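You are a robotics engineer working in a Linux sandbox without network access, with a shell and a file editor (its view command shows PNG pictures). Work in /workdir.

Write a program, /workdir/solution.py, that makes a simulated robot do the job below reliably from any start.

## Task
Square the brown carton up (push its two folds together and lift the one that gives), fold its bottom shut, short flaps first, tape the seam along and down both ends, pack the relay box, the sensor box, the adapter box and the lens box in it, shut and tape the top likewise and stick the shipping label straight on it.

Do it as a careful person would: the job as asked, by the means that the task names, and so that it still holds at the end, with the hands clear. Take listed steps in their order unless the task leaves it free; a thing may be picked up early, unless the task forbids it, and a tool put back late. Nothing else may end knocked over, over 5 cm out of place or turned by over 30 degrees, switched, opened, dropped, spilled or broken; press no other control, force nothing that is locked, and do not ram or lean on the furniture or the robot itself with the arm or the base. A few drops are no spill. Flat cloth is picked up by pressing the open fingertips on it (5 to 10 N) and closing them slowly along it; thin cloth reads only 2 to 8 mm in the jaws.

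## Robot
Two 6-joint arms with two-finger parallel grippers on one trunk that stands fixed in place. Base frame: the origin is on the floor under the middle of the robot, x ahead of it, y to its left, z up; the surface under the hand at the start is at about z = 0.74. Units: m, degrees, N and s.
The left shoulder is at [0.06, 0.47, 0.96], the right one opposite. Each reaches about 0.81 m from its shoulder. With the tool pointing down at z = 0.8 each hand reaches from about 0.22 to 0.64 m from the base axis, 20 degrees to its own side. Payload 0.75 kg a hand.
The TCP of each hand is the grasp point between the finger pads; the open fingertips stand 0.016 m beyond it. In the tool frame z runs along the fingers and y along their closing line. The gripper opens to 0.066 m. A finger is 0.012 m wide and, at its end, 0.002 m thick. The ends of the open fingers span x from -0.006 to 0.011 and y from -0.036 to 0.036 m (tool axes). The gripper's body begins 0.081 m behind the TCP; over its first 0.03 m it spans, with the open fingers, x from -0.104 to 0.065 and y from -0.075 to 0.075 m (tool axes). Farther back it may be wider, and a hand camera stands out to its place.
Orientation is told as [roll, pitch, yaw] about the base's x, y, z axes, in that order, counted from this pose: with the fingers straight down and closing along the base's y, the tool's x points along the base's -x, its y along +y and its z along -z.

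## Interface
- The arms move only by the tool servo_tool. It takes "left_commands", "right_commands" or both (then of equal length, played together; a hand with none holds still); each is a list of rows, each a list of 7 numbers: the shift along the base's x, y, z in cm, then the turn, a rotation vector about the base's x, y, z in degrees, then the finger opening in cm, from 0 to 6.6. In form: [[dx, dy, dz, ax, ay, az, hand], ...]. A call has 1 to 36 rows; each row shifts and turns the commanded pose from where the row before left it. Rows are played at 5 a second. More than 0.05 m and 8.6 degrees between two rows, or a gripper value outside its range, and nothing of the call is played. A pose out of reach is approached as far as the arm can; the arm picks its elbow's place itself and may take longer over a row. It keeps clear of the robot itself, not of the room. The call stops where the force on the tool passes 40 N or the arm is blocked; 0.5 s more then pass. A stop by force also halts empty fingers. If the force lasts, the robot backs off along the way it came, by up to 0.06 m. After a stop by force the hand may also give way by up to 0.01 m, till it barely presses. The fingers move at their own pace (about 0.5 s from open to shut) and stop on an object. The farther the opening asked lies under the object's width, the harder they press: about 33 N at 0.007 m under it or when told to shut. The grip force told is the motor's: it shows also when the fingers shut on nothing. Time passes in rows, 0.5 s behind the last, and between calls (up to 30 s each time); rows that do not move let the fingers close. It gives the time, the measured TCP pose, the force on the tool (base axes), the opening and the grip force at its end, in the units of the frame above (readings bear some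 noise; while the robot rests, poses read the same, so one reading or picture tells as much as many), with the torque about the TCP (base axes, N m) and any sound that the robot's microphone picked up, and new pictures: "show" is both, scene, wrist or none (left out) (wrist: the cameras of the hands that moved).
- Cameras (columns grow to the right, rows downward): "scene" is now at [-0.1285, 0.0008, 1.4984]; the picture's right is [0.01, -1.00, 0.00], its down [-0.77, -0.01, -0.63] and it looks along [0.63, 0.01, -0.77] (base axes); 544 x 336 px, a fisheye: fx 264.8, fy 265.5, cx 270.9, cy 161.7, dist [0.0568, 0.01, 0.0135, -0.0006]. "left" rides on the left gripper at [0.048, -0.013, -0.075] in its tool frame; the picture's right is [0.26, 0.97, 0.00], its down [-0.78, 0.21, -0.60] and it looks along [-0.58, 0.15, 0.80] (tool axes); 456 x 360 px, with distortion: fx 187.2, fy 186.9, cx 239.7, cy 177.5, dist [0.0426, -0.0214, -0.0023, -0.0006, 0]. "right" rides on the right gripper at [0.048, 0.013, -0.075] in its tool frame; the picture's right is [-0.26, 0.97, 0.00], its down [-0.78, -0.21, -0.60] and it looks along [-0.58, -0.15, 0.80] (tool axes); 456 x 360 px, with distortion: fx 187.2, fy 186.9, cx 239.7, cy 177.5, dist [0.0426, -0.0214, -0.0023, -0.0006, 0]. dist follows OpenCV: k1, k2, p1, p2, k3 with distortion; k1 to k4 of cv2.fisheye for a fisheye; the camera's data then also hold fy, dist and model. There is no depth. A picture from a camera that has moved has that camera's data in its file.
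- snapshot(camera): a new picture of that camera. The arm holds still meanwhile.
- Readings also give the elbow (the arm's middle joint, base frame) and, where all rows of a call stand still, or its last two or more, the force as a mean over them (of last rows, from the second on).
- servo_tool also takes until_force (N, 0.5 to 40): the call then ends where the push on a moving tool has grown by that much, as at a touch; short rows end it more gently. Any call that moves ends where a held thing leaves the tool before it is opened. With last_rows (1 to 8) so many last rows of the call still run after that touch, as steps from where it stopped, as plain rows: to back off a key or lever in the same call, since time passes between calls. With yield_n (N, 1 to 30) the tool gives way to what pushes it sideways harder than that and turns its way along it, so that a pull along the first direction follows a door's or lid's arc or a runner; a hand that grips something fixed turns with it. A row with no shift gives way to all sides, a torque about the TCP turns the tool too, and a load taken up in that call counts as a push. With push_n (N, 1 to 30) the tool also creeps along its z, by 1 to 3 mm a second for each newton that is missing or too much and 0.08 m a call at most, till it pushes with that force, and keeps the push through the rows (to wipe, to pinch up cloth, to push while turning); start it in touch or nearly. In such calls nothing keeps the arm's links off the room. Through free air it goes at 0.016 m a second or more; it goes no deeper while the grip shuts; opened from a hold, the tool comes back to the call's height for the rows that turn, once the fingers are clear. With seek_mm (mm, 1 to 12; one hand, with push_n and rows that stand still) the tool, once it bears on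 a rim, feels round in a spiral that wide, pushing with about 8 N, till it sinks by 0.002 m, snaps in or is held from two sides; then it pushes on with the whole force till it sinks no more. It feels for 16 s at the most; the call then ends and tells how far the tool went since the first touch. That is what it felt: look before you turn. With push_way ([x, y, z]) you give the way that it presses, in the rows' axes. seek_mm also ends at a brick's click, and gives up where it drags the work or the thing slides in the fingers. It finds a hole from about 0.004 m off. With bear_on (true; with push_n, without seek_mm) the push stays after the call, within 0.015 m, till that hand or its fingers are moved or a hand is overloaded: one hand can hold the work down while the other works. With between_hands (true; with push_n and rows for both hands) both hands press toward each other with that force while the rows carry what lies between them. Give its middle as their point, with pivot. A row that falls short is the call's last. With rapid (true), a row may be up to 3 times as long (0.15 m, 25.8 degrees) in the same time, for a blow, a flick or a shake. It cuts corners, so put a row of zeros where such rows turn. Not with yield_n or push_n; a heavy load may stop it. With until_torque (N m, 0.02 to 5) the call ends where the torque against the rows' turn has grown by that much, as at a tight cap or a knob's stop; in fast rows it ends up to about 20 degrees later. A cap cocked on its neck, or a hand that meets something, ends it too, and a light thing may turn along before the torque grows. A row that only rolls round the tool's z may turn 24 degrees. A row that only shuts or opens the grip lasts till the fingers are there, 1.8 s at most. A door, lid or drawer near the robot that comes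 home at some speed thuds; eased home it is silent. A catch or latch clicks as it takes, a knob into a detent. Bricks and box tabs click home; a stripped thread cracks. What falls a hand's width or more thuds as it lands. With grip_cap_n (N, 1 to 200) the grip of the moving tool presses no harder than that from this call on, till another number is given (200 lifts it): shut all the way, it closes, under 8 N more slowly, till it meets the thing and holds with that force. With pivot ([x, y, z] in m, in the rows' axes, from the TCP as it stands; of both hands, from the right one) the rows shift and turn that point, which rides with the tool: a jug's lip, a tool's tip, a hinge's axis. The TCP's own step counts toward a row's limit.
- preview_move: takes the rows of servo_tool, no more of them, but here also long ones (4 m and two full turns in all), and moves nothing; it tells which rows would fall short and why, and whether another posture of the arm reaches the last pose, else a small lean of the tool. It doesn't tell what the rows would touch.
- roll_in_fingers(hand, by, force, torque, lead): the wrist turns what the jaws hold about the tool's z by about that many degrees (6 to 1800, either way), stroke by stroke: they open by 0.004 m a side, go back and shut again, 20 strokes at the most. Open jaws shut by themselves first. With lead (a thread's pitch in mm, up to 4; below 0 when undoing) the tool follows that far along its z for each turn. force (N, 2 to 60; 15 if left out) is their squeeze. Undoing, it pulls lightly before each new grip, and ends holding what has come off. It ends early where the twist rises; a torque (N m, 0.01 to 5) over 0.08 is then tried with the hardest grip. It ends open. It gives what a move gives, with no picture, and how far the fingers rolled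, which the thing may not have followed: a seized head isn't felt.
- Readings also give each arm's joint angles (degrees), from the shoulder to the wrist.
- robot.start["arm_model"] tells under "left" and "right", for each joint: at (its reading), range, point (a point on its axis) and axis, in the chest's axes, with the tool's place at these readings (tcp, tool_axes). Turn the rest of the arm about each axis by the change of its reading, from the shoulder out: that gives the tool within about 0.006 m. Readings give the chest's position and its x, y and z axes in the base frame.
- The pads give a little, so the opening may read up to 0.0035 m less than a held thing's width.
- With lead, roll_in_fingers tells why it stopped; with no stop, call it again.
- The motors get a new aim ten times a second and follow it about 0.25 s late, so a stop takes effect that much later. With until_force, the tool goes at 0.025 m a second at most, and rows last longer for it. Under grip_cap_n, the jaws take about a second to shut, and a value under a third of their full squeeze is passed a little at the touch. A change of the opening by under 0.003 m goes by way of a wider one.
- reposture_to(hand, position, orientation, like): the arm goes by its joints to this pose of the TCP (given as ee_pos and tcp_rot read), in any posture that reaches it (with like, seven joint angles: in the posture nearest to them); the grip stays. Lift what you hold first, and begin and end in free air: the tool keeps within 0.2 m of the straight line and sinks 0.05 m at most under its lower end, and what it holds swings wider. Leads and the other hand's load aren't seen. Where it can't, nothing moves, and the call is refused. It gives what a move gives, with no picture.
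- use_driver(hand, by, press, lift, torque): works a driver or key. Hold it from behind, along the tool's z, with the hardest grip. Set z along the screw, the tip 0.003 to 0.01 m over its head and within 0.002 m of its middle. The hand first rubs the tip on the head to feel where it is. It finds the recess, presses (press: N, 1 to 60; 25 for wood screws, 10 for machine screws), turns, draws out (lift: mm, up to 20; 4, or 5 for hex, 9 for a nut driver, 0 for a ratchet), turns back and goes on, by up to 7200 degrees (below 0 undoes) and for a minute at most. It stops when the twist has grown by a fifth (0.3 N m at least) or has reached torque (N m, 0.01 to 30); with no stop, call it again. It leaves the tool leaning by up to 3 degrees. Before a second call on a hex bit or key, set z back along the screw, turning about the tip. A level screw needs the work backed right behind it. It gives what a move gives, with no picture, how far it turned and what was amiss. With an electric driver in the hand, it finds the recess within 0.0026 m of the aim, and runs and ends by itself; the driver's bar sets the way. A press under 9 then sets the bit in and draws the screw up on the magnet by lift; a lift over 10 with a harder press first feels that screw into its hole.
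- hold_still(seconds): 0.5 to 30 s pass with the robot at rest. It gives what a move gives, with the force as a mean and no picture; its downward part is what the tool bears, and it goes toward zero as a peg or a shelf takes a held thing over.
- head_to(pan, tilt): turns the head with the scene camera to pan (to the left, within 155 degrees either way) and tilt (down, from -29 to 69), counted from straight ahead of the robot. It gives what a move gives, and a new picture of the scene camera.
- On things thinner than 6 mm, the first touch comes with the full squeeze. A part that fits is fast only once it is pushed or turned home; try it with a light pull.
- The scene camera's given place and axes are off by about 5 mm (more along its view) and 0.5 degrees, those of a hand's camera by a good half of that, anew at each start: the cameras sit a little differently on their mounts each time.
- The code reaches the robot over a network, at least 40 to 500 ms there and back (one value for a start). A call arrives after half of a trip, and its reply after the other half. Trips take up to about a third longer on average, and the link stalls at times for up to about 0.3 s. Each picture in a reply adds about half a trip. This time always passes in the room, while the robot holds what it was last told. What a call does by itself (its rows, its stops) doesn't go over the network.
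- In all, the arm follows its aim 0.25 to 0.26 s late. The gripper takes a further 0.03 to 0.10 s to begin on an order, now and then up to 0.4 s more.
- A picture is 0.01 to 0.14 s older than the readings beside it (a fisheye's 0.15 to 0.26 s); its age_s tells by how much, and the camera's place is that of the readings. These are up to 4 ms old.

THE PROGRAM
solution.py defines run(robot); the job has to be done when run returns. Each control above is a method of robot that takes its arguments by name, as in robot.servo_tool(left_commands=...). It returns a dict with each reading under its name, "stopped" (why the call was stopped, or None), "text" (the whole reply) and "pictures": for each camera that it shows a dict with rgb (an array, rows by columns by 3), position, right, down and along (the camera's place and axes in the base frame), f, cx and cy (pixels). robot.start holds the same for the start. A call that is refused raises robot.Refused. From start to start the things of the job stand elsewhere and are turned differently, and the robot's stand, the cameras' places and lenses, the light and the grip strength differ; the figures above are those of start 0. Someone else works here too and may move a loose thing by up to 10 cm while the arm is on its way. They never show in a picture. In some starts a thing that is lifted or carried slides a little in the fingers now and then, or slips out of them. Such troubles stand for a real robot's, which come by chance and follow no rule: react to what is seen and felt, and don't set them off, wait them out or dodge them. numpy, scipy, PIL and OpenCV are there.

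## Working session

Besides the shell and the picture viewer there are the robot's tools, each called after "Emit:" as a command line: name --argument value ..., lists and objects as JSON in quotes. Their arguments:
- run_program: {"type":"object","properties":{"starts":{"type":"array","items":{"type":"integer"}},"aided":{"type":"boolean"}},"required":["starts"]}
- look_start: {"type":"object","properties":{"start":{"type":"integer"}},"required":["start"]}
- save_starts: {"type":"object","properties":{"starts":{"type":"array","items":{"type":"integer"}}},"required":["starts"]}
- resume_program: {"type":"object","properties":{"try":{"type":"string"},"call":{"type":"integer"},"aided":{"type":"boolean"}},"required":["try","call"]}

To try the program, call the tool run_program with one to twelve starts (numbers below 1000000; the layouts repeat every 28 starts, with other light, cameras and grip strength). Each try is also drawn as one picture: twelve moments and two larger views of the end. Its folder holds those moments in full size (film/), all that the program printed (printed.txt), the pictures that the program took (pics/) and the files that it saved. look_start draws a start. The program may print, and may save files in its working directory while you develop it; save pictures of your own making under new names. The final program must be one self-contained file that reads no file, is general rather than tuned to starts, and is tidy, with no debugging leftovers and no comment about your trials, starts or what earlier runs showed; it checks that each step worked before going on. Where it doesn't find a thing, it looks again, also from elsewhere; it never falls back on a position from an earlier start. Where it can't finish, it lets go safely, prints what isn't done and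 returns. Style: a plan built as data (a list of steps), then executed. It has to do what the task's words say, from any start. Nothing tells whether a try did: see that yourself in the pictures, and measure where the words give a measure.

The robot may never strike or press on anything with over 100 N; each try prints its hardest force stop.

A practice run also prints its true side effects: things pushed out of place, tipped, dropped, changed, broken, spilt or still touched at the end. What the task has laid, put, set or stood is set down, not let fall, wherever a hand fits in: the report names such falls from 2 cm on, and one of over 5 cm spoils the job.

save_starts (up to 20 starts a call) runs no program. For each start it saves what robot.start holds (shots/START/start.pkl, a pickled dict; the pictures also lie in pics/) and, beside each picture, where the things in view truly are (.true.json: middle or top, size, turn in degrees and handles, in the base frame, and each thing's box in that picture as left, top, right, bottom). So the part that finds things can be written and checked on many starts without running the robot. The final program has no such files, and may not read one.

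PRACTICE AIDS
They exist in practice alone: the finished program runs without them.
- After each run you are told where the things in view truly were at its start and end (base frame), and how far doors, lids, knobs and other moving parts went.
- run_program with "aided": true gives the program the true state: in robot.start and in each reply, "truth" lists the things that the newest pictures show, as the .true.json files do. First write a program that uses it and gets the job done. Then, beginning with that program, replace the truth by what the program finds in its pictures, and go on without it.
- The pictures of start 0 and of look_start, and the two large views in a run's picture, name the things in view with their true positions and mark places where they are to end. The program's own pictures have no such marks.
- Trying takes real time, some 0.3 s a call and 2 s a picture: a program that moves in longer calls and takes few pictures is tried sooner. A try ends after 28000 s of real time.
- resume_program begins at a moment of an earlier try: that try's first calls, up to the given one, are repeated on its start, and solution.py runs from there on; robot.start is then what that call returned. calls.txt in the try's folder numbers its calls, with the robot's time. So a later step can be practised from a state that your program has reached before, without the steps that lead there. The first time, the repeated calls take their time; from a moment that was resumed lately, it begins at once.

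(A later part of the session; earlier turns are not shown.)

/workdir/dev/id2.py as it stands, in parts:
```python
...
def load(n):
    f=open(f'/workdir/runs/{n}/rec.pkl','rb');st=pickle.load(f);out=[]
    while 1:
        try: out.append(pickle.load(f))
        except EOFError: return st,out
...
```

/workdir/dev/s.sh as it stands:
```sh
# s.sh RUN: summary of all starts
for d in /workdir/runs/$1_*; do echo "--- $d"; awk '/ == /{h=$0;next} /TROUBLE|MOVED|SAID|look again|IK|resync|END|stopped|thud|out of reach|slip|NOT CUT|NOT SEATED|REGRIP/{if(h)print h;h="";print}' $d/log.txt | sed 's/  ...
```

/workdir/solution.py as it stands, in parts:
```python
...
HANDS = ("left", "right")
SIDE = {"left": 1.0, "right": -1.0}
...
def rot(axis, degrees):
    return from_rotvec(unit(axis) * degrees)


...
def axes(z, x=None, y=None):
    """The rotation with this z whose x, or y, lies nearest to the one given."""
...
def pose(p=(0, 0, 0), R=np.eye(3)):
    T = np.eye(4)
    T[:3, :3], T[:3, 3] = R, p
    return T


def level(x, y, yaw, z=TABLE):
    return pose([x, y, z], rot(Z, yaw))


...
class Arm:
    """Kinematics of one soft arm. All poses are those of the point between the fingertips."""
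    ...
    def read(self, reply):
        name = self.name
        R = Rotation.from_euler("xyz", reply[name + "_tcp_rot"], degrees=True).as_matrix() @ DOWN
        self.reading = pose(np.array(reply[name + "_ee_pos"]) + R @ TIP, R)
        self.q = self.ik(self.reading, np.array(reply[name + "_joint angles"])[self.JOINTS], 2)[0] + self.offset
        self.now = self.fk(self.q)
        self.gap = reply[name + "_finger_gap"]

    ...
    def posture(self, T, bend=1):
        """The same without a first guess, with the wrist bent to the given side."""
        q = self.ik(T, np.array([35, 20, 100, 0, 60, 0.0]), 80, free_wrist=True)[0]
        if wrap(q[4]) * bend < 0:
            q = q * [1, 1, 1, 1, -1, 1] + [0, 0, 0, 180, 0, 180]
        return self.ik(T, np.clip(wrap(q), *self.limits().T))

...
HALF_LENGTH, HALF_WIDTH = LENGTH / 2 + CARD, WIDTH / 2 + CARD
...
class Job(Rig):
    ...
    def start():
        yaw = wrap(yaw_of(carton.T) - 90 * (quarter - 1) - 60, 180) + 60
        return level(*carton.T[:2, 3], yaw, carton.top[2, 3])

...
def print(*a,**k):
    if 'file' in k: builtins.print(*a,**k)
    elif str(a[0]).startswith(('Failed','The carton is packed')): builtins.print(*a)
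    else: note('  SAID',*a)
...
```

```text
truly, at the start (base frame, m): brown carton middle [0.422, 0.018, 0.742], turned -77.0 degrees; relay box middle [0.497, 0.199, 0.755], turned -1.0 degrees; brown carton inside top [0.379, 0.008, 0.818], turned -77.0 degrees; sensor box middle [0.327, 0.192, 0.756], turned 2.0 degrees; adapter box middle [0.644, 0.099, 0.757], turned -98.0 degrees; lens box middle [0.627, 0.195, 0.762], turned -2.0 degrees; shipping label middle [0.619, -0.068, 0.815], turned -73.0 degrees; brown carton back bottom flap middle [0.369, -0.148, 0.751], turned to 0.0 degrees (shut 90.0, open 0.0); brown carton back wall middle [0.456, -0.129, 0.751], turned to 178.0 degrees (shut 90.0, open 0.0); brown carton front bottom flap middle [0.336, -0.002, 0.742], turned to 0.0 degrees (shut 90.0, open 0.0); brown carton left bottom flap middle [0.333, 0.028, 0.748], turned to 0.0 degrees (shut 90.0, open 0.0); brown carton left wall middle [0.416, 0.047, 0.748], turned to 2.0 degrees (shut 90.0, open 0.0); brown carton back top flap middle [0.542, -0.109, 0.751], turned to 0.0 degrees (shut 90.0, open 0.0); brown carton left top flap middle [0.498, 0.066, 0.748], turned to 0.0 degrees (shut 90.0, open 0.0); brown carton front top flap middle [0.509, 0.037, 0.742], turned to 0.0 degrees (shut 90.0, open 0.0); red tape gun middle [0.525, -0.291, 0.769], turned 8.0 degrees
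truly, at the end (base frame, m): brown carton middle [0.405, 0.11, 0.792], turned -71.0 degrees; shipping label middle [0.31, 0.061, 0.845], turned 20.0 degrees; brown carton right top flap middle [0.355, 0.023, 0.839], turned to 90.0 degrees (shut 90.0, open 0.0); brown carton right wall middle [0.366, -0.013, 0.792], turned to 92.0 degrees (shut 90.0, open 0.0); brown carton back top flap middle [0.294, 0.078, 0.843], turned to 90.3 degrees (shut 90.0, open 0.0); brown carton front top flap middle [0.369, 0.098, 0.843], turned to 90.3 degrees (shut 90.0, open 0.0); brown carton back wall middle [0.258, 0.065, 0.792], turned to 88.0 degrees (shut 90.0, open 0.0); brown carton left top flap middle [0.308, 0.152, 0.839], turned to 90.0 degrees (shut 90.0, open 0.0); brown carton left wall middle [0.297, 0.189, 0.792], turned to 92.0 degrees (shut 90.0, open 0.0); label feeder middle [0.644, -0.061, 0.777], turned -73.0 degrees; red tape gun middle [0.528, -0.297, 0.769], turned 10.0 degrees
truly, parts that move: brown carton back bottom flap turns from 90 (shut) to 0 (open) degrees: 0 at the start, 0 to 90.3 on the way, 90 at the end; brown carton back wall turns from 90 (shut) to 0 (open) degrees: 178 at the start, 45 to 178 on the way, 88 at the end; brown carton front bottom flap turns from 90 (shut) to 0 (open) degrees: 0 at the start, 0 to 90.3 on the way, 90 at the end; brown carton left bottom flap turns from 90 (shut) to 0 (open) degrees: 0 at the start, 0 to 133.5 on the way, 89.7 at the end; brown carton left wall turns from 90 (shut) to 0 (open) degrees: 2 at the start, 2 to 135 on the way, 92 at the end; brown carton back top flap turns from 90 (shut) to 0 (open) degrees: 0 at the start, -61 to 90.3 on the way, 90.3 at the end; brown carton left top flap turns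 from 90 (shut) to 0 (open) degrees: 0 at the start, 0 to 117.7 on the way, 90 at the end; brown carton front top flap turns from 90 (shut) to 0 (open) degrees: 0 at the start, -61.8 to 90.3 on the way, 90.3 at the end
The carton is packed, taped and labelled.

start 13: the program ran to its end; ended at 1073 s after 458 calls; force stops 0; side effects: none; picture: runs/050_start13/film.png
truly, at the start (base frame, m): brown carton middle [0.393, -0.01, 0.742], turned -106.0 degrees; relay box middle [0.492, 0.216, 0.755], turned -7.0 degrees; brown carton inside top [0.35, 0.003, 0.818], turned -106.0 degrees; sensor box middle [0.348, 0.227, 0.756], turned 8.0 degrees; adapter box middle [0.62, 0.094, 0.757], turned -114.0 degrees; lens box middle [0.628, 0.215, 0.762], turned -10.0 degrees; shipping label middle [0.621, -0.07, 0.815], turned -104.0 degrees; brown carton back wall middle [0.351, -0.153, 0.751], turned to 178.0 degrees (shut 90.0, open 0.0); brown carton back bottom flap middle [0.266, -0.128, 0.751], turned to 0.0 degrees (shut 90.0, open 0.0); brown carton back top flap middle [0.436, -0.178, 0.751], turned to 0.0 degrees (shut 90.0, open 0.0); brown carton left bottom flap middle [0.32, 0.043, 0.748], turned to 0.0 degrees (shut 90.0, open 0.0); brown carton front bottom flap middle [0.308, 0.016, 0.742], turned to 0.0 degrees (shut 90.0, open 0.0); brown carton left wall middle [0.402, 0.019, 0.748], turned to 2.0 degrees (shut 90.0, open 0.0); brown carton front top flap middle [0.478, -0.035, 0.742], turned to 0.0 degrees (shut 90.0, open 0.0); brown carton left top flap middle [0.483, -0.005, 0.748], turned to 0.0 degrees (shut 90.0, open 0.0); red tape gun middle [0.468, -0.29, 0.769], turned 3.0 degrees
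truly, at the end (base frame, m): brown carton middle [0.408, 0.117, 0.792], turned -69.0 degrees; shipping label middle [0.316, 0.073, 0.845], turned 21.0 degrees; brown carton right top flap middle [0.361, 0.029, 0.839], turned to 90.0 degrees (shut 90.0, open 0.0); brown carton right wall middle [0.373, -0.007, 0.792], turned to 92.2 degrees (shut 90.0, open 0.0); brown carton back top flap middle [0.298, 0.082, 0.843], turned to 90.3 degrees (shut 90.0, open 0.0); brown carton front top flap middle [0.373, 0.104, 0.843], turned to 90.3 degrees (shut 90.0, open 0.0); brown carton back wall middle [0.263, 0.068, 0.792], turned to 87.8 degrees (shut 90.0, open 0.0); brown carton left top flap middle [0.309, 0.156, 0.839], turned to 90.0 degrees (shut 90.0, open 0.0); brown carton left wall middle [0.297, 0.193, 0.792], turned to 92.2 degrees (shut 90.0, open 0.0); red tape gun middle [0.486, -0.287, 0.769], turned -3.0 degrees; label feeder middle [0.646, -0.076, 0.777], turned -104.0 degrees
truly, parts that move: brown carton back wall turns from 90 (shut) to 0 (open) degrees: 178 at the start, 45 to 178 on the way, 87.8 at the end; brown carton back bottom flap turns from 90 (shut) to 0 (open) degrees: 0 at the start, 0 to 90.3 on the way, 90 at the end; brown carton back top flap turns from 90 (shut) to 0 (open) degrees: 0 at the start, -62.8 to 90.3 on the way, 90.3 at the end; brown carton left bottom flap turns from 90 (shut) to 0 (open) degrees: 0 at the start, 0 to 135.2 on the way, 89.7 at the end; brown carton front bottom flap turns from 90 (shut) to 0 (open) degrees: 0 at the start, 0 to 90.3 on the way, 90 at the end; brown carton left wall turns from 90 (shut) to 0 (open) degrees: 2 at the start, 2 to 135 on the way, 92.2 at the end; brown carton front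 top flap turns from 90 (shut) to 0 (open) degrees: 0 at the start, -65 to 90.3 on the way, 90.3 at the end; brown carton left top flap turns from 90 (shut) to 0 (open) degrees: 0 at the start, 0 to 120 on the way, 90 at the end
The carton is packed, taped and labelled.

start 19: the program ran to its end; ended at 967 s after 418 calls; force stops 0; side effects: none; picture: runs/050_start19/film.png
truly, at the start (base frame, m): brown carton middle [0.41, 0.03, 0.742], turned -90.0 degrees; relay box middle [0.47, 0.22, 0.755], turned 3.0 degrees; brown carton inside top [0.365, 0.03, 0.818], turned -90.0 degrees; sensor box middle [0.335, 0.22, 0.756], turned -2.0 degrees; adapter box middle [0.605, 0.08, 0.757], turned -86.0 degrees; lens box middle [0.595, 0.21, 0.762], turned -5.0 degrees; shipping label middle [0.635, -0.115, 0.815], turned -90.0 degrees; brown carton back bottom flap middle [0.321, -0.12, 0.751], turned to 0.0 degrees (shut 90.0, open 0.0); brown carton back wall middle [0.41, -0.12, 0.751], turned to 178.0 degrees (shut 90.0, open 0.0); brown carton front bottom flap middle [0.321, 0.03, 0.742], turned to 0.0 degrees (shut 90.0, open 0.0); brown carton left bottom flap middle [0.325, 0.06, 0.748], turned to 0.0 degrees (shut 90.0, open 0.0); brown carton left wall middle [0.41, 0.06, 0.748], turned to 2.0 degrees (shut 90.0, open 0.0); brown carton back top flap middle [0.499, -0.12, 0.751], turned to 0.0 degrees (shut 90.0, open 0.0); brown carton front top flap middle [0.499, 0.03, 0.742], turned to 0.0 degrees (shut 90.0, open 0.0); brown carton left top flap middle [0.495, 0.06, 0.748], turned to 0.0 degrees (shut 90.0, open 0.0); red tape gun middle [0.459, -0.313, 0.769], turned 5.0 degrees
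truly, at the end (base frame, m): brown carton middle [0.396, 0.11, 0.792], turned -71.0 degrees; shipping label middle [0.297, 0.054, 0.845], turned 18.0 degrees; brown carton right top flap middle [0.347, 0.023, 0.839], turned to 90.0 degrees (shut 90.0, open 0.0); brown carton right wall middle [0.358, -0.014, 0.792], turned to 92.2 degrees (shut 90.0, open 0.0); brown carton back top flap middle [0.285, 0.078, 0.843], turned to 90.3 degrees (shut 90.0, open 0.0); brown carton front top flap middle [0.36, 0.097, 0.843], turned to 90.3 degrees (shut 90.0, open 0.0); brown carton back wall middle [0.249, 0.065, 0.792], turned to 87.8 degrees (shut 90.0, open 0.0); brown carton left top flap middle [0.299, 0.152, 0.839], turned to 90.0 degrees (shut 90.0, open 0.0); brown carton left wall middle [0.288, 0.188, 0.792], turned to 92.2 degrees (shut 90.0, open 0.0); red tape gun middle [0.457, -0.321, 0.769], turned 4.0 degrees; label feeder middle [0.661, -0.115, 0.777], turned -90.0 degrees
truly, parts that move: brown carton back bottom flap turns from 90 (shut) to 0 (open) degrees: 0 at the start, 0 to 90.3 on the way, 90 at the end; brown carton back wall turns from 90 (shut) to 0 (open) degrees: 178 at the start, 45 to 178 on the way, 87.8 at the end; brown carton front bottom flap turns from 90 (shut) to 0 (open) degrees: 0 at the start, 0 to 90.3 on the way, 90 at the end; brown carton left bottom flap turns from 90 (shut) to 0 (open) degrees: 0 at the start, 0 to 132.4 on the way, 89.7 at the end; brown carton left wall turns from 90 (shut) to 0 (open) degrees: 2 at the start, 2 to 135 on the way, 92.2 at the end; brown carton back top flap turns from 90 (shut) to 0 (open) degrees: 0 at the start, -62.1 to 90.3 on the way, 90.3 at the end; brown carton front top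 flap turns from 90 (shut) to 0 (open) degrees: 0 at the start, -63.7 to 90.3 on the way, 90.3 at the end; brown carton left top flap turns from 90 (shut) to 0 (open) degrees: 0 at the start, 0 to 119.2 on the way, 90 at the end
The carton is packed, taped and labelled.
```

```bash
cd /workdir; sh dev/s.sh 050; grep -c "  trim" runs/050_*/log.txt | tr '\n' ' '; grep -h "SET STR" runs/050_*/log.txt; cat dev/l.sh
```

```text
--- /workdir/runs/050_start10
#250 == pack the adapter box t=594 19:54:05
#251 look again for adapter box
#428 == clear the hands t=1008 20:06:55
#429 END t=1011 20:06:57
--- /workdir/runs/050_start11
#239 == pack the adapter box t=540 19:53:08
#247 look again for adapter box
#260 look again for adapter box
#273 look again for adapter box
#279 TROUBLE the adapter box cannot be brought within reach
#279   SAID Trouble: the adapter box cannot be brought within reach.
#282 look again for adapter box
#294 look again for adapter box
#314 look again for carton
#338 == set the carton straight t=743 19:58:46
#343   ! ["left hand out of reach, approached as far as the arm can: row 3 (row 3: the arm would meet the robot's body; short by 0.009 m and 0.0 degre
#344 IK left 0.0043 [  63.   20.  135. -173.   23.  175.]
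#345 IK left 0.1507 [  45.   21.  133. -173.   19.  175.]
#346 IK left 0.1521 [  45.   21.  133. -173.   20.  175.]
#347   ! ["left hand out of reach, approached as far as the arm can: row 9 (row 9: the arm can't take that pose from this posture; short by 0.01 m and
#347 IK left 0.0 [ 47.  -2. 137. -83.  -4.  80.]
#348   ! ["left hand out of reach, approached as far as the arm can: row 1 (row 1: the arm can't take that pose from this posture; short by 0.009 m an
#349   ! ["left hand out of reach, approached as far as the arm can: row 1 (row 1: the arm can't take that pose from this posture; short by 0.006 m an
#350   ! ['left hand out of reach, approached as far as the arm can: row 1 (row 1: joint 4, 6 at its end (1 is at the shoulder); short by 0.006 m and 
#351   ! ['left hand out of reach, approached as far as the arm can: row 1 (row 1: joint 4, 6 at its end (1 is at the shoulder); short by 0.006 m and 
#352   ! ['left hand out of reach, approached as far as the arm can: row 1 (row 1: joint 4, 6 at its end (1 is at the shoulder); short by 0.007 m and 
#353   ! ['left hand out of reach, approached as far as the arm can: row 1 (row 1: joint 4, 6 at its end (1 is at the shoulder); short by 0.007 m and 
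#353 IK left 0.0 [ 47.  -2. 136. -95.  -5.  91.]
#354   ! ["left hand out of reach, approached as far as the arm can: row 1 (row 1: the arm can't take that pose from this posture; short by 0.007 m an
#354 TROUBLE a hand could not follow its way
#354   SAID Trouble: a hand could not follow its way.
#354 IK left 0.0044 [  48.   -4.  137. -173.   -1.  175.]
#355   ! ["left hand out of reach, approached as far as the arm can: row 1 (row 1: the arm can't take that pose from this posture; short by 0.007 m an
#355 IK left 0.0039 [  48.   -4.  137. -173.   -1.  175.]
#356   ! ["left hand out of reach, approached as far as the arm can: row 1 (row 1: the arm can't take that pose from this posture; short by 0.007 m an
#356 IK left 0.0027 [  48.   -4.  137. -173.   -1.  175.]
#359 == fold the short top flaps t=778 19:59:46
#360 resync left [0.012 4.178] [ 52.   4. 111.  10.  45.  66.] [ 51.   1. 115.  13.  42.  61.]
#494 == clear the hands t=1095 20:10:51
#495 END t=1097 20:10:52
--- /workdir/runs/050_start13
#98 == tape the bottom seam from one end t=241 19:41:28
#119 NOT CUT
#123 NOT CUT
#127 NOT CUT
#128 TROUBLE the tape is not cut
#128   SAID Trouble: the tape is not cut.
#260 == draw the lens box near t=623 19:54:46
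#265 MOVED lens box
#269 MOVED lens box
#387 == tape the top seam from the other end t=913 20:03:58
#392   ! ['stopped in row 12 (right hand): the held thing left the tool; the commanded pose is now the measured one']
#392 TROUBLE stopped in row 12 (right hand): the held thing left the tool
#392   SAID Trouble: stopped in row 12 (right hand): the held thing left the tool.
#397 resync right [0.01 1.13] [  25.   23.  108.   -3.   46. -145.] [  24.   22.  108.   -4.   46. -145.]
#457 == clear the hands t=1070 20:09:22
#458 END t=1073 20:09:24
--- /workdir/runs/050_start14
#186 == turn the carton upright t=467 19:49:58
#190 IK left 0.004 [ 52.  18. 140. 168.  57. -47.]
#193   ! ['stopped in row 4 (left hand): F at 44 N
#233 == draw the lens box near t=586 19:53:02
#235 resync left [0.009 0.837] [ 16.  57.  41.  36.  70. -78.] [ 16.  56.  41.  36.  70. -78.]
#239 MOVED lens box
#418 == clear the hands t=1045 20:07:20
#419 END t=1049 20:07:22
--- /workdir/runs/050_start15
#0 == calibrate the arms and cameras t=0 19:34:41
#14 IK travel left 0.0061 [ 24.  68.  27.  61.  82. 136.]
#45 == square the carton up t=91 19:37:35
#63 IK right 0.0 [  26.   17.  136.   76.   25. -123.]
#242 == draw the lens box near t=580 19:53:17
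#247 IK left 0.0036 [ 12.  68.  35.  50.  74. -94.]
#308 == tape the top seam from one end t=741 19:57:33
#315 REGRIP
#433 == clear the hands t=1031 20:07:54
#434 END t=1034 20:07:56
--- /workdir/runs/050_start17
#222 == pack the sensor box t=489 19:51:09
#233 IK left 0.0021 [ 61.  58.  50. -12.  61. 169.]
#245 == pack the adapter box t=532 19:52:31
#246 look again for adapter box
#256 IK left 0.0024 [ 24.  69.  38.  51.  59. -85.]
#259 look again for adapter box
#273 resync left [0.008 0.976] [ 36.  54.  40.  -6.  92. -41.] [ 36.  54.  41.  -6.  92. -41.]
#287 == pack the lens box t=613 19:55:00
#292 TROUBLE the lens box is out of reach
#292   SAID Trouble: the lens box is out of reach.
#299 TROUBLE the lens box is out of reach
#299   SAID Trouble: the lens box is out of reach.
#306 TROUBLE the lens box is out of reach
#306   SAID Trouble: the lens box is out of reach.
#307 IK right 0.0153 [ -6. -10.  61.  29. 124. -33.]
#309 IK right 0.0837 [-10.  15.   3.  52. 124.  -6.]
#310 END t=640 19:55:41
--- /workdir/runs/050_start18
#156 == tape the bottom seam from the other end t=337 19:47:01
#163 REGRIP
#173   ! ['stopped in row 12 (right hand): the held thing left the tool; the commanded pose is now the measured one']
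#173 TROUBLE stopped in row 12 (right hand): the held thing left the tool
#173   SAID Trouble: stopped in row 12 (right hand): the held thing left the tool.
#210 == turn the carton upright t=442 19:50:22
#217   ! ['stopped in row 4 (left hand): F at 46 N
#265 == pack the adapter box t=559 19:53:47
#270 IK left 0.0339 [35. 68. 20.  1. 91. 19.]
#271   ! ['left hand out of reach, approached as far as the arm can: row 28 (row 28: joint 5 at its end (1 is at the shoulder); short by 0.012 m and 6
#271 TROUBLE a hand could not follow its way
#271   SAID Trouble: a hand could not follow its way.
#271 IK left 0.0062 [ 21.  61.  18.  49. 120.  81.]
#274 look again for adapter box
#275 resync left [0.009 5.637] [ 17. -22. 119.  26.  73. -37.] [ 18. -20. 115.  24.  78. -30.]
#381 == tape the top seam from the other end t=818 20:01:26
#388 REGRIP
#433 == take the label t=923 20:05:03
#435   ! ["right hand out of reach, approached as far as the arm can: row 8 (row 8: the arm can't take that pose from this posture; short by 0.005 m a
#436   ! ["right hand out of reach, approached as far as the arm can: row 1 (row 1: the arm can't take that pose from this posture; short by 0.01 m an
#436 TROUBLE a hand could not follow its way
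#436   SAID Trouble: a hand could not follow its way.
#440   ! ["right hand out of reach, approached as far as the arm can: row 4 (row 4: the arm can't take that pose from this posture; short by 0.006 m a
#441   ! ["right hand out of reach, approached as far as the arm can: row 1 (row 1: the arm can't take that pose from this posture; short by 0.017 m a
#441 TROUBLE a hand could not follow its way
#441   SAID Trouble: a hand could not follow its way.
#445 resync right [ 0.04  14.903] [  43.   22.  106.   71.   -6. -133.] [  45.   26.  109.   51.  -25. -117.]
#465 == clear the hands t=978 20:07:02
#466 END t=980 20:07:04
--- /workdir/runs/050_start19
#417 == clear the hands t=964 20:05:58
#418 END t=967 20:06:04
--- /workdir/runs/050_start4
#241 == draw the lens box near t=549 19:53:28
#243 resync left [0.011 1.394] [ 14.  57.  40.  34.  70. -72.] [ 14.  56.  40.  34.  70. -73.]
#250 == pack the adapter box t=567 19:53:56
#251 look again for adapter box
#428 == clear the hands t=967 20:06:50
#429 END t=970 20:06:51
--- /workdir/runs/050_start5
#249 == pack the adapter box t=539 19:52:44
#270 resync left [0.009 0.188] [ 61.  45.  34. -15. 103. -13.] [ 61.  43.  39. -15. 100. -13.]
#422 == clear the hands t=914 20:04:36
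#423 END t=916 20:04:38
--- /workdir/runs/050_start6
#418 == clear the hands t=895 20:04:18
#419 END t=897 20:04:20
--- /workdir/runs/050_start8
#241 == pack the adapter box t=640 19:54:53
#269 resync left [0.009 0.197] [ 61.  44.  36. -15. 100. -11.] [ 61.  42.  41. -15.  98. -11.]
#421 == clear the hands t=1119 20:09:25
#422 END t=1122 20:09:27
runs/050_start10/log.txt:10 runs/050_start11/log.txt:24 runs/050_start13/log.txt:10 runs/050_start14/log.txt:11 runs/050_start15/log.txt:20 runs/050_start17/log.txt:14 runs/050_start18/log.txt:10 runs/050_start19/log.txt:18 runs/050_start4/log.txt:9 runs/050_start5/log.txt:20 runs/050_start6/log.txt:6 runs/050_start8/log.txt:16 #339 SET STRAIGHT
# l.sh RUN START [from pattern]: log of a run
sed -n "/${3:-== square}/,\$p" /workdir/runs/$1_start$2/log.txt | grep -v ' route .* 0\.0[0-9]* \[' | sed 's/ (the readings are.*//; s/the force on the tool passed its limit/F/' | cut -c1-${W:-150}
```

```bash
cd /workdir && awk '/== draw the lens/{p=1} p' runs/050_start17/log.txt | cut -c1-140 | sed 's/ c[a-z]*:.*//' | head -90
```

```text
#237 == draw the lens box near t=519 19:52:05
#238   see lens box (598.6 210.2 740.0 y-3.5) q1.00 n23 err [4. 0.] 2
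#238   ways [(0.053, 90, 12, 24), (0.049, 270, -12, -36), (0.041, 120, 12, 12)]
#238 route left 0 -15 0.004 [0.05  0.077]
#239   trim left [-0.3  0.3 -5.7]
#242   see lens box (596.3 211.4 740.0 y-4.9) q0.92 n137 err [1. 1.] 0
#242   draw (596.3 211.4 740.0 y-4.9) (340.0 190.0 740.0 y0.0)
#245   see lens box (366.6 188.0 740.0 y25.2) q0.88 n116 err [1. 2.] 0
#245 == pack the adapter box t=532 19:52:31
#246   see adapter box (603.8 80.6 740.0 y-87.2) q0.35 n18 err [-1.  1.] -1
#246 look again for adapter box
#248   trim left [3.4 0.5 4.4]
#249   trim right [-4.4 -2.5  2.9]
#250   see adapter box (603.9 80.4 740.0 y-86.9) q0.33 n18 err [-1.  0.] -1
#252   see adapter box (606.2 81.7 740.0 y-85.9) q1.00 n86 err [1. 2.] 0
#252   ways [(0.04, 0, -48, 24), (0.038, 30, -36, 24), (0.034, 60, -24, 24)]
#256   see adapter box (606.2 80.1 740.0 y-86.2) q0.84 n190 err [1. 0.] -0
#256   draw (606.2 80.1 740.0 y-86.2) (480.0 210.0 740.0 y0.0)
#256   trim left [ 0.1  1.4 -6. ]
#256 IK left 0.0024 [ 24.  69.  38.  51.  59. -85.]
#259   see adapter box (591.5 96.6 740.0 y-80.0) q0.28 n19 err [-0.  1.] -3
#259 look again for adapter box
#261   trim left [0.5 0.2 5.1]
#262   trim right [-4.5 -2.5  3. ]
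#263   see adapter box (591.6 96.7 740.0 y-80.5) q0.39 n18 err [-0.  1.] -4
#265   see adapter box (592.1 97.8 740.0 y-77.1) q1.00 n34 err [0. 2.] -0
#265   ways [(0.044, 0, -36, 24), (0.03, 30, -24, 24), (0.027, 60, -24, 24)]
#269   see adapter box (592.7 97.3 740.0 y-77.2) q0.85 n157 err [1. 1.] -0
#269   draw (592.7 97.3 740.0 y-77.2) (480.0 210.0 740.0 y0.0)
#272   see adapter box (515.3 169.2 740.0 y-77.6) q0.88 n103 err [0. 1.] 0
#273 resync left [0.008 0.976] [ 36.  54.  40.  -6.  92. -41.] [ 36.  54.  41.  -6.  92. -41.]
#277   see adapter box (515.5 169.3 740.0 y-78.0) q0.90 n183 err [0. 1.] 0
#280   see carton (351.4 -17.8 740.0 y15.2) q0.80 n159 err [ 1. -1.] -1 bb:90 bt:-29 bw:88 ft:-30 lt:-0 rb:90 rt:-0 rw:92
#280 route left 8 0 0.003 [0.055 0.025]
#282   see carton (351.5 -18.1 740.0 y15.3) q0.75 n142 err [ 2. -1.] -1 bb:90 bt:-29 bw:88 ft:-30 lt:-0 lw:92 rb:90 rt:-0 rw:92
#283   in hand [ 2. -1.  3.] gap52.2
#287   packed (36.2 52.8 0.0 y-91.4) 0.87 [0.37, 0.04, 0.764]
#287 == pack the lens box t=613 19:55:00
#288   see lens box (368.9 187.2 740.0 y25.0) q0.69 n33 err [3. 1.] 0
#288 route left 0 -30 0.003 [0.047 0.023]
#292   see lens box (366.9 188.1 740.0 y25.2) q0.91 n182 err [1. 2.] 0
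#292 TROUBLE the lens box is out of reach
#292   SAID Trouble: the lens box is out of reach.
#295   see lens box (368.8 187.1 740.0 y24.8) q0.73 n35 err [3. 1.] -0
#299   see lens box (366.7 188.1 740.0 y25.2) q0.91 n181 err [1. 2.] 0
#299 TROUBLE the lens box is out of reach
#299   SAID Trouble: the lens box is out of reach.
#302   see lens box (368.7 187.2 740.0 y24.8) q0.73 n35 err [3. 1.] -0
#306   see lens box (366.8 188.0 740.0 y25.2) q0.90 n179 err [1. 2.] 0
#306 TROUBLE the lens box is out of reach
#306   SAID Trouble: the lens box is out of reach.
#307 IK right 0.0153 [ -6. -10.  61.  29. 124. -33.]
#309 IK right 0.0837 [-10.  15.   3.  52. 124.  -6.]
#310 END t=640 19:55:41
```

```bash
cd /workdir && for d in runs/050_*; do echo "-- $d"; awk '/ways/{w=$3 $4 $5 $6} /  draw/{d=$3" "$4" "$6" -> "$7" "$8; p=1; t=""; next} p&&/trim/&&t==""{t=$4 $5 $6 $7 $8} p&&/see (lens|adapter|relay|sensor)/{print substr($3,1,3), w, d, t, "=>", $5,$6,$8; p=0}' $d/log.txt; done
```

```text
-- runs/050_start10
len [(0.048,270,-12,-36), (591.0 184.5 y25.3) -> (340.0 190.0 [-0.5-0.5-4.2] => (344.6 193.0 y10.0)
ada [(0.03,30,-24,24), (605.7 82.0 y-63.6) -> (460.0 210.0  => (477.9 203.5 y-61.4)
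-- runs/050_start11
len [(0.035,270,-36,-36), (610.3 157.8 y2.0) -> (340.0 190.0 [-0.61.1-4.2] => (497.8 175.4 y12.0)
ada [] (644.5 78.2 y-81.9) -> (340.0 190.0  => (514.1 119.2 y-51.4)
ada [] (515.1 121.2 y-51.9) -> (340.0 190.0  => (502.8 123.6 y-53.2)
ada [] (504.6 124.0 y-53.7) -> (340.0 190.0  => (489.2 127.4 y-61.8)
ada [] (492.2 126.7 y-61.5) -> (340.0 190.0  => (476.5 129.9 y-68.7)
ada [] (479.1 130.1 y-69.3) -> (340.0 190.0  => (350.8 173.3 y-55.0)
-- runs/050_start13
len [(0.055,240,12,36), (565.9 242.7 y166.0) -> (340.0 190.0  => (343.7 188.7 y178.7)
ada [(0.04,60,36,48), (618.7 88.1 y65.4) -> (460.0 190.0  => (512.7 155.4 y23.6)
-- runs/050_start14
len [(0.037,300,-24,-24), (561.6 131.3 y-28.5) -> (340.0 210.0  => (404.3 189.8 y20.8)
ada [(0.044,240,-36,-24), (662.2 95.1 y86.8) -> (520.0 190.0  => (527.2 183.3 y28.9)
-- runs/050_start15
len [(0.033,270,-48,-24), (627.8 188.9 y-2.5) -> (340.0 210.0  => (360.4 210.9 y0.2)
ada [(0.04,240,-36,-48), (641.8 95.0 y81.2) -> (480.0 190.0  => (507.1 172.4 y19.2)
-- runs/050_start17
len [(0.053,90,12,24), (596.3 211.4 y-4.9) -> (340.0 190.0  => (366.6 188.0 y25.2)
ada [(0.04,0,-48,24), (606.2 80.1 y-86.2) -> (480.0 210.0 [0.11.4-6.] => (591.5 96.6 y-80.0)
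ada [(0.044,0,-36,24), (592.7 97.3 y-77.2) -> (480.0 210.0  => (515.3 169.2 y-77.6)
-- runs/050_start18
len [(0.053,90,12,24), (597.1 205.4 y-5.5) -> (340.0 190.0 [-0.60.9-4.2] => (344.4 191.4 y1.9)
ada [] (604.6 75.1 y-85.7) -> (460.0 190.0  => (549.3 116.7 y-69.7)
-- runs/050_start19
len [(0.053,90,24,24), (603.3 204.2 y-5.4) -> (340.0 190.0  => (341.5 189.0 y-0.0)
ada [(0.014,60,-36,36)] (611.4 74.7 y-86.3) -> (460.0 190.0  => (466.4 188.0 y-32.0)
-- runs/050_start4
len [(0.049,270,-36,-36), (644.4 206.2 y10.1) -> (340.0 190.0  => (343.7 190.5 y0.7)
ada [(0.027,0,-36,24), (607.1 89.0 y-71.8) -> (460.0 190.0  => (467.5 184.7 y-20.6)
-- runs/050_start5
len [(0.038,270,-24,-36), (619.3 207.7 y22.2) -> (340.0 190.0  => (358.7 192.7 y17.4)
ada [(0.029,0,-36,24)] (628.3 104.9 y-60.1) -> (480.0 190.0  => (516.3 175.3 y-24.4)
-- runs/050_start6
len [(0.053,90,24,24), (570.1 214.4 y5.4) -> (340.0 190.0  => (345.0 191.0 y1.0)
ada [(0.044,30,-36,24), (656.9 107.7 y-86.1) -> (460.0 210.0  => (485.1 210.2 y-14.2)
-- runs/050_start8
len [(0.025,330,-24,-24), (655.3 175.9 y-7.1) -> (380.0 210.0 [0.0.8-3.5] => (399.4 201.7 y-25.6)
ada [(0.044,60,36,12), (632.0 82.9 y73.4) -> (520.0 190.0  => (584.3 134.7 y72.4)
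ada [(0.047,30,24,12), (584.2 134.1 y72.2) -> (520.0 190.0  => (551.2 152.3 y71.4)
```

```bash
cd /workdir && for s in 11 5 19; do awk '/ == /{h=$3" "$4" "$5" "$6} /  trim/{print h, "|", $1,$3,$4,$5,$6,$7,$8}' runs/050_start$s/log.txt; done | head -64; sed -n '/== take the label/,$p' runs/050_start18/log.txt | cut -c1-200 | head -30
```

```text
calibrate the arms and | #6 left [-0.5 0.6 -5.6]  
calibrate the arms and | #22 right [-2. 1.8 -5. ] 
calibrate the arms and | #26 right [-1.1 0.2 -4.9]  
square the carton up | #46 right [ 3.6 -0.4 5. ]
fold the long bottom | #86 right [-0.4 1.1 -3.7]  
turn it another quarter | #143 right [4.2 0.4 3.4]  
tape the bottom seam | #179 right [-3.7 0.1 -2.3]  
tape the bottom seam | #183 right [-5. 1. -0.2]  
turn the carton upright | #185 left [-0.7 3.9 2.2]  
pack the relay box | #203 left [-3.6 3.5 1.2]  
pack the sensor box | #230 left [-0.3 -1.7 4.2]  
draw the lens box | #236 left [-0.6 1.1 -4.2]  
pack the adapter box | #250 right [-4.2 -1.5 0.3]  
pack the adapter box | #263 right [-4.3 -1.5 0.5]  
pack the adapter box | #296 left [ 1.3 -2.3 5.7] 
pack the lens box | #337 left [ 4. 1.8 -1.4] 
set the carton straight | #340 left [3.3 3.6 0.7]  
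fold the short top | #362 right [ 3.8 -0.2 -1. ]
fold the long top | #368 right [ 3.1 -0.3 -3.6] 
tape the top seam | #388 right [ 1.1 -0.1 -3.9] 
turn the carton a | #416 right [ 3.7 -1.5 -1.7] 
turn it another quarter | #426 right [ 3.6 -1.8 0.8] 
take the label t=1049 | #475 right [-0. 4.7 1.4]  
stick the label on | #480 right [ 1.4 0.4 -3.5] 
calibrate the arms and | #6 left [ 0.4 0. -4.5] 
calibrate the arms and | #22 right [-0.6 -3.8 -2.7]  
calibrate the arms and | #24 right [-1.8 1.6 -6.7]  
square the carton up | #50 left [-1.1 -0.6 -3.6]  
square the carton up | #55 left [ 1.8 -1.4 -3.7] 
fold the short bottom | #89 left [ 1.3 -2.6 4.8] 
fold the long bottom | #95 left [-0.1 -1.4 -4.3]  
fold the long bottom | #107 right [ 3.6 3.2 -0.4] 
tape the bottom seam | #110 right [ 3.7 -0.2 0.3] 
tape the bottom seam | #126 left [ 1.9 -3.6 1.8] 
tape the bottom seam | #139 right [-0.1 -3.4 -4.6]  
turn the carton a | #142 left [-3.6 2.8 0.7]  
turn the carton a | #143 right [-1.2 -2.5 5.1]  
turn it another quarter | #159 right [ 1.8 -0.1 -4. ]
pack the sensor box | #240 left [1.3 0.1 3.8]  
draw the lens box | #243 left [ 1.4 0.5 -5.4] 
pack the adapter box | #251 left [-4. 3.8 1.8]  
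pack the adapter box | #265 left [-1.7 3.3 -4.7]  
turn the carton a | #344 right [3.9 0.6 2.3]  
tape the top seam | #395 right [-0.8 -0.9 -3.7]  
calibrate the arms and | #3 right [-0.7 -2.8 -3.7]  
calibrate the arms and | #6 left [-1.9 -2.5 -4.6]  
calibrate the arms and | #11 left [-2.5 -0.4 -5.1]  
calibrate the arms and | #22 right [ 0.1 -3.6 0.5] 
calibrate the arms and | #26 right [-1.6 -1.5 -7.6]  
calibrate the arms and | #28 right [ 0.6 -2.4 3.7] 
stand it bottom up | #76 left [0.8 4.7 1.9]  
fold the short bottom | #84 left [ 2.4 -0.9 3.9] 
fold the short bottom | #85 right [0.6 0.7 4.9]  
tape the bottom seam | #105 right [3.8 1.9 2.1]  
turn the carton a | #144 right [0.9 4.3 0.7]  
spread the long top | #201 right [ 0.8 -4.3 -0.3] 
pack the sensor box | #231 left [ 2.3 -0.2 -4.7] 
pack the sensor box | #236 left [ 1.4 -0.4 7.7] 
draw the lens box | #239 left [ 1.7 0.6 -6. ]
pack the adapter box | #261 left [-1.2 -2.5 -4.1]  
tape the top seam | #326 right [-0.7 -0.4 4.1]  
tape the top seam | #390 right [ 0.6 -3.9 3.3] 
#433 == take the label t=923 20:05:03
#434   see label (634.4 -117.8 815.0 y0.8) q1.00 n38 err [-1. -3.] 1
#435   ! ["right hand out of reach, approached as far as the arm can: row 8 (row 8: the arm can't take that pose from this posture; short by 0.005 m and 3.0 degr"]
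#436   ! ["right hand out of reach, approached as far as the arm can: row 1 (row 1: the arm can't take that pose from this posture; short by 0.01 m and 6.0 degre"]
#436 TROUBLE a hand could not follow its way
#436   SAID Trouble: a hand could not follow its way.
#439   see label (638.6 -117.9 815.0 y1.1) q0.87 n46 err [ 4. -3.] 1
#440   ! ["right hand out of reach, approached as far as the arm can: row 4 (row 4: the arm can't take that pose from this posture; short by 0.006 m and 2.0 degr"]
#441   ! ["right hand out of reach, approached as far as the arm can: row 1 (row 1: the arm can't take that pose from this posture; short by 0.017 m and 5.0 degr"]
#441 TROUBLE a hand could not follow its way
#441   SAID Trouble: a hand could not follow its way.
#444   see label (634.3 -118.0 815.0 y0.5) q0.97 n59 err [-1. -3.] 0
#445 resync right [ 0.04  14.903] [  43.   22.  106.   71.   -6. -133.] [  45.   26.  109.   51.  -25. -117.]
#447   see label (634.5 -117.7 815.0 y-0.5) q0.97 n70 err [-1. -3.] -0
#447   pitch 15 [0.012, 0.012, 0.012, 0.012, 0.012]
#449   left behind 0.0 0 0.0003
#449 == stick the label on t=945 20:05:44
#450   see carton (330.8 88.6 740.0 y20.4) q0.94 n134 err [-1. -0.] 0 bt:90 fb:90 ft:90 rb:90 rt:90 rw:92
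#453   see carton (330.7 88.6 740.0 y20.2) q0.78 n90 err [-1. -0.] 0 bb:90 bt:90 bw:88 ft:90 lb:90 lt:90 lw:92 rt:90 rw:92
#457 label (308.6 82.8 893.7 y109.9) 0.63 twist -0.6 [0.307, 0.083, 0.893] 20.0
#462 == look at the label t=973 20:06:52
#464   see carton (330.8 88.3 740.0 y20.6) q0.92 n132  bt:90 bw:88 ft:90 lt:90 lw:92 rt:90 rw:92
#465 label on (0.5 -2.7 0.0 y0.8) 1.0
#465 == clear the hands t=978 20:07:02
#466 END t=980 20:07:04
```

```bash
cd /workdir && awk '{n=substr($1,2)+0} n>=98&&n<=150' runs/050_start13/log.txt | grep -v route | cut -c1-130 | sed 's/ b[btw]:.*//'; echo; awk '{n=substr($1,2)+0} n>=387&&n<=402' runs/050_start13/log.txt | grep -v route | cut -c1-130| sed 's/ b[btw]:.*//'; echo; awk '{n=substr($1,2)+0} n>=156&&n<=185' runs/050_start18/log.txt | grep -v route | cut -c1-130| sed 's/ b[btw]:.*//'; grep -h "held (\?\[" runs/050_*/log.txt | awk '{print $(NF>0?0:0)}' | grep -o 'g[0-9]* tw' | sort | uniq -c | tr '\n' ' '
```

```text
#98   see carton (370.7 -36.6 740.0 y13.6) q0.90 n167 err [-2. -1.] -0
#98 == tape the bottom seam from one end t=241 19:41:28
#99   see tape gun (624.5 -351.3 769.0 y-4.2) q0.95 n91 
#101   see tape gun (624.2 -351.6 769.0 y-4.2) q0.86 n80 err [-2. -4.] -1
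#102   light gap 0.0218 13.6
#105   held [-181.   33.  -13.] g50 tw-0.5 q0.74 gap21.8 [-3. -8. -5.]
#107   see carton (370.8 -36.5 740.0 y13.4) q0.91 n167 err [-2. -1.] -1
#109   held [-184.   33.  -11.] g51 tw0.4 q0.72 gap21.6 [-3. -4. -1.]
#110    wall [  -4. -122.  -42.] 
#111    press [  -3. -121.  -42.] heard: rip
#112   ! ['heard: rip, rip']
#113   held [-184.   33.  -12.] g51 tw-1.8 q0.72 gap21.8 [ 0. -6. -1.]
#114   ! ['heard: rip, rip']
#114    middle [-1. -1. 11.] heard: rip, rip
#116   trim left [-3.8  0.6  1. ]
#117   ! ['heard: rip, snap']
#119 NOT CUT
#123 NOT CUT
#127 NOT CUT
#128 TROUBLE the tape is not cut
#128   SAID Trouble: the tape is not cut.
#130   ! ['heard: snap']
#131   trim left [-1.6  3.9  2.7]
#133   see carton (372.2 -41.9 740.0 y13.5) q0.87 n171 err [-3.  0.] -0
#136   held [-187.   33.  -12.] g51 tw0.5 q0.73 gap21.6 [-3. -4. -1.]
#137    wall [  -2. -123.  -44.] 
#138    press [  -2. -121.  -44.] heard: rip
#140   held [-187.   34.  -11.] g51 tw-1.9 q0.69 gap21.8 [ 0. -6. -1.]
#141   ! ['heard: rip, rip']
#141    middle [-1.  1. 11.] heard: rip, rip
#146   ! ['heard: snap']
#149   held [-188.   33.  -11.] g50 tw-0.4 q0.74 gap21.6 [-3. -8. -5.]

#387   see carton (379.7 -43.3 740.0 y18.3) q0.96 n134 err [-3. -1.] 0
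#387 == tape the top seam from the other end t=913 20:03:58
#388   see tape gun (623.7 -347.9 769.0 y-4.0) q0.96 n92 err [-2. -4.] -1
#390   see tape gun (623.3 -347.9 769.0 y-3.9) q0.88 n79 err [-2. -4.] -1
#391   light gap 0.0218 13.2
#392   ! ['stopped in row 12 (right hand): the held thing left the tool; the commanded pose is now the measured one']
#392 TROUBLE stopped in row 12 (right hand): the held thing left the tool
#392   SAID Trouble: stopped in row 12 (right hand): the held thing left the tool.
#396   see tape gun (618.9 -364.3 769.0 y-7.8) q0.94 n87 err [-2. -4.] -1
#397 resync right [0.01 1.13] [  25.   23.  108.   -3.   46. -145.] [  24.   22.  108.   -4.   46. -145.]
#399   see tape gun (618.1 -365.0 769.0 y-8.0) q0.87 n75 err [-2. -4.] -1
#400   light gap 0.0221 13.0

#156   see carton (374.3 -45.3 740.0 y11.6) q0.90 n181 err [ 1. -6.] 1
#156 == tape the bottom seam from the other end t=337 19:47:01
#157   see tape gun (603.2 -356.7 769.0 y4.8) q0.93 n88 err [-1. -4.] -1
#159   see tape gun (603.2 -356.1 769.0 y5.0) q0.92 n72 err [-1. -4.] -1
#160   light gap 0.0218 17.0
#163   held [-178.   32.  -10.] g40 tw-0.6 q0.72 gap21.7 [-3. -6. -4.]
#163 REGRIP
#165   held [-179.   32.  -10.] g41 tw-0.6 q0.70 gap21.7 [-3. -7. -5.]
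#169   see tape gun (606.2 -354.5 769.0 y6.2) q0.84 n76 err [-1. -3.] -1
#171   see tape gun (606.1 -354.7 769.0 y6.1) q0.88 n70 err [-1. -3.] -1
#172   light gap 0.0218 17.5
#173   ! ['stopped in row 12 (right hand): the held thing left the tool; the commanded pose is now the measured one']
#173 TROUBLE stopped in row 12 (right hand): the held thing left the tool
#173   SAID Trouble: stopped in row 12 (right hand): the held thing left the tool.
#177   see tape gun (606.2 -377.8 769.0 y6.2) q0.88 n84 err [-1. -4.] -1
#178   trim right [-4.7  0.6 -5.3]
#179   see tape gun (606.5 -377.6 769.0 y6.3) q0.89 n68 err [-1. -4.] -1
#180   light gap 0.0218 16.7
#183   held [-180.   33.  -17.] g48 tw0.1 q0.68 gap21.8 [-3. -7. -3.]
#185   trim right [-2.9  0.1 -6.6]
      2 g38 tw       2 g39 tw       1 g40 tw       1 g41 tw       4 g44 tw       4 g45 tw       1 g47 tw       5 g48 tw      36 g49 tw      46 g50 tw      42 g51 tw      31 g52 tw      17 g53 tw 
```

```bash
cd /workdir && cat > /tmp/sc.py <<'EOF'
import pickle,numpy as np,itertools
G={};exec(open('/workdir/solution.py').read(),G);globals().update(G)
st=pickle.load(open('/workdir/shots/11/start.pkl','rb'))
A={h:Arm(h,st) for h in HANDS}
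for tilt in (42,55,62,70):
  for h,side in SIDE.items():
    out=[]
    for x,y,yaw in itertools.product((.305,.355,.41),(-.06,.03),(0,30)):
        R=axes(rot(X,tilt*side)@(-side*Y),y=X*side)
        T=level(x,y,yaw)@pose([0,side*HALF_LENGTH,.07],R)
        q,m=A[h].posture(T);out.append('%d/%d/%d%s'%(q[3],q[4],q[5],'!' if m>.002 else ''))
    print(tilt,h,' '.join(out))
EOF
python3 /tmp/sc.py; sed -n '/== pack the adapter/,/== fold the short top/p' runs/050_start11/log.txt | grep "see carton" | cut -c1-70
```

```text
#314   see carton (321.2 -14.8 740.0 y32.1) q0.76 n149 err [-1. -5.] 0
#316   see carton (321.2 -14.9 740.0 y32.1) q0.76 n152 err [-1. -5.] 0
#318   see carton (323.3 -14.2 740.0 y31.3) q0.85 n138 err [ 1. -4.] -
#331   see carton (321.2 -14.9 740.0 y32.1) q0.76 n151 err [-1. -5.] 0
#333   see carton (321.4 -14.8 740.0 y32.4) q0.82 n141 err [-1. -5.] 0
#339   see carton (321.4 -14.8 740.0 y32.4) q0.80 n138 err [-1. -5.] 0
#342   see carton (321.2 -15.1 740.0 y32.3) q0.76 n150 err [-1. -5.] 0
#359   see carton (340.2 -8.8 740.0 y18.2) q0.75 n150 err [-1. -5.] -1
```

```bash
cd /workdir && sed -i "s/    print(tilt,h,' '.join(out))/    print(tilt,h,' '.join(out),file=__import__('sys').stdout)/" /tmp/sc.py && cd /tmp && python3 /tmp/sc.py; rm -f /workdir/log.txt
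```

```text
42 left 96/30/-129 -157/18/164 96/37/-141 -173/27/173! 85/33/-121 -173/15/173! 85/39/-133 166/24/-172 74/37/-112 159/12/-163 76/43/-124 146/22/-159
42 right 93/39/-143 56/63/-130 97/32/-134 58/60/-120 83/42/-136 52/68/-126 86/35/-125 54/66/-115 75/45/-127 49/75/-120 75/39/-117 50/74/-109
55 left 56/25/-87 -43/7/50 66/28/-107 -163/3/164 50/31/-85 -6/7/7 59/33/-103 96/3/-102 45/37/-82 16/11/-20 52/38/-98 65/8/-77
55 right 67/29/-113 43/55/-117 60/26/-94 43/55/-105 60/34/-108 40/61/-115 54/31/-91 39/62/-103 53/39/-103 37/69/-112 48/37/-88 37/71/-100
62 left 35/29/-65 -12/17/19 46/28/-85 -4/8/5 33/34/-67 -1/18/2 42/33/-85 14/11/-20 31/41/-68 6/22/-10 37/39/-84 22/16/-33
62 right 48/28/-91 35/53/-109 39/28/-72 34/54/-97 44/33/-90 33/59/-108 36/33/-73 31/61/-96 39/39/-89 30/66/-106 33/40/-73 29/70/-94
70 left 19/36/-48 -5/29/11 25/32/-63 -1/21/2 19/41/-52 0/31/1 25/37/-67 4/23/-9 18/48/-56 2/35/-6 23/43/-69 9/27/-19
70 right 28/31/-69 25/51/-99 21/34/-53 23/55/-87 26/36/-72 23/57/-99 21/39/-57 22/62/-88 24/42/-74 22/64/-99 20/46/-60 20/71/-88
```

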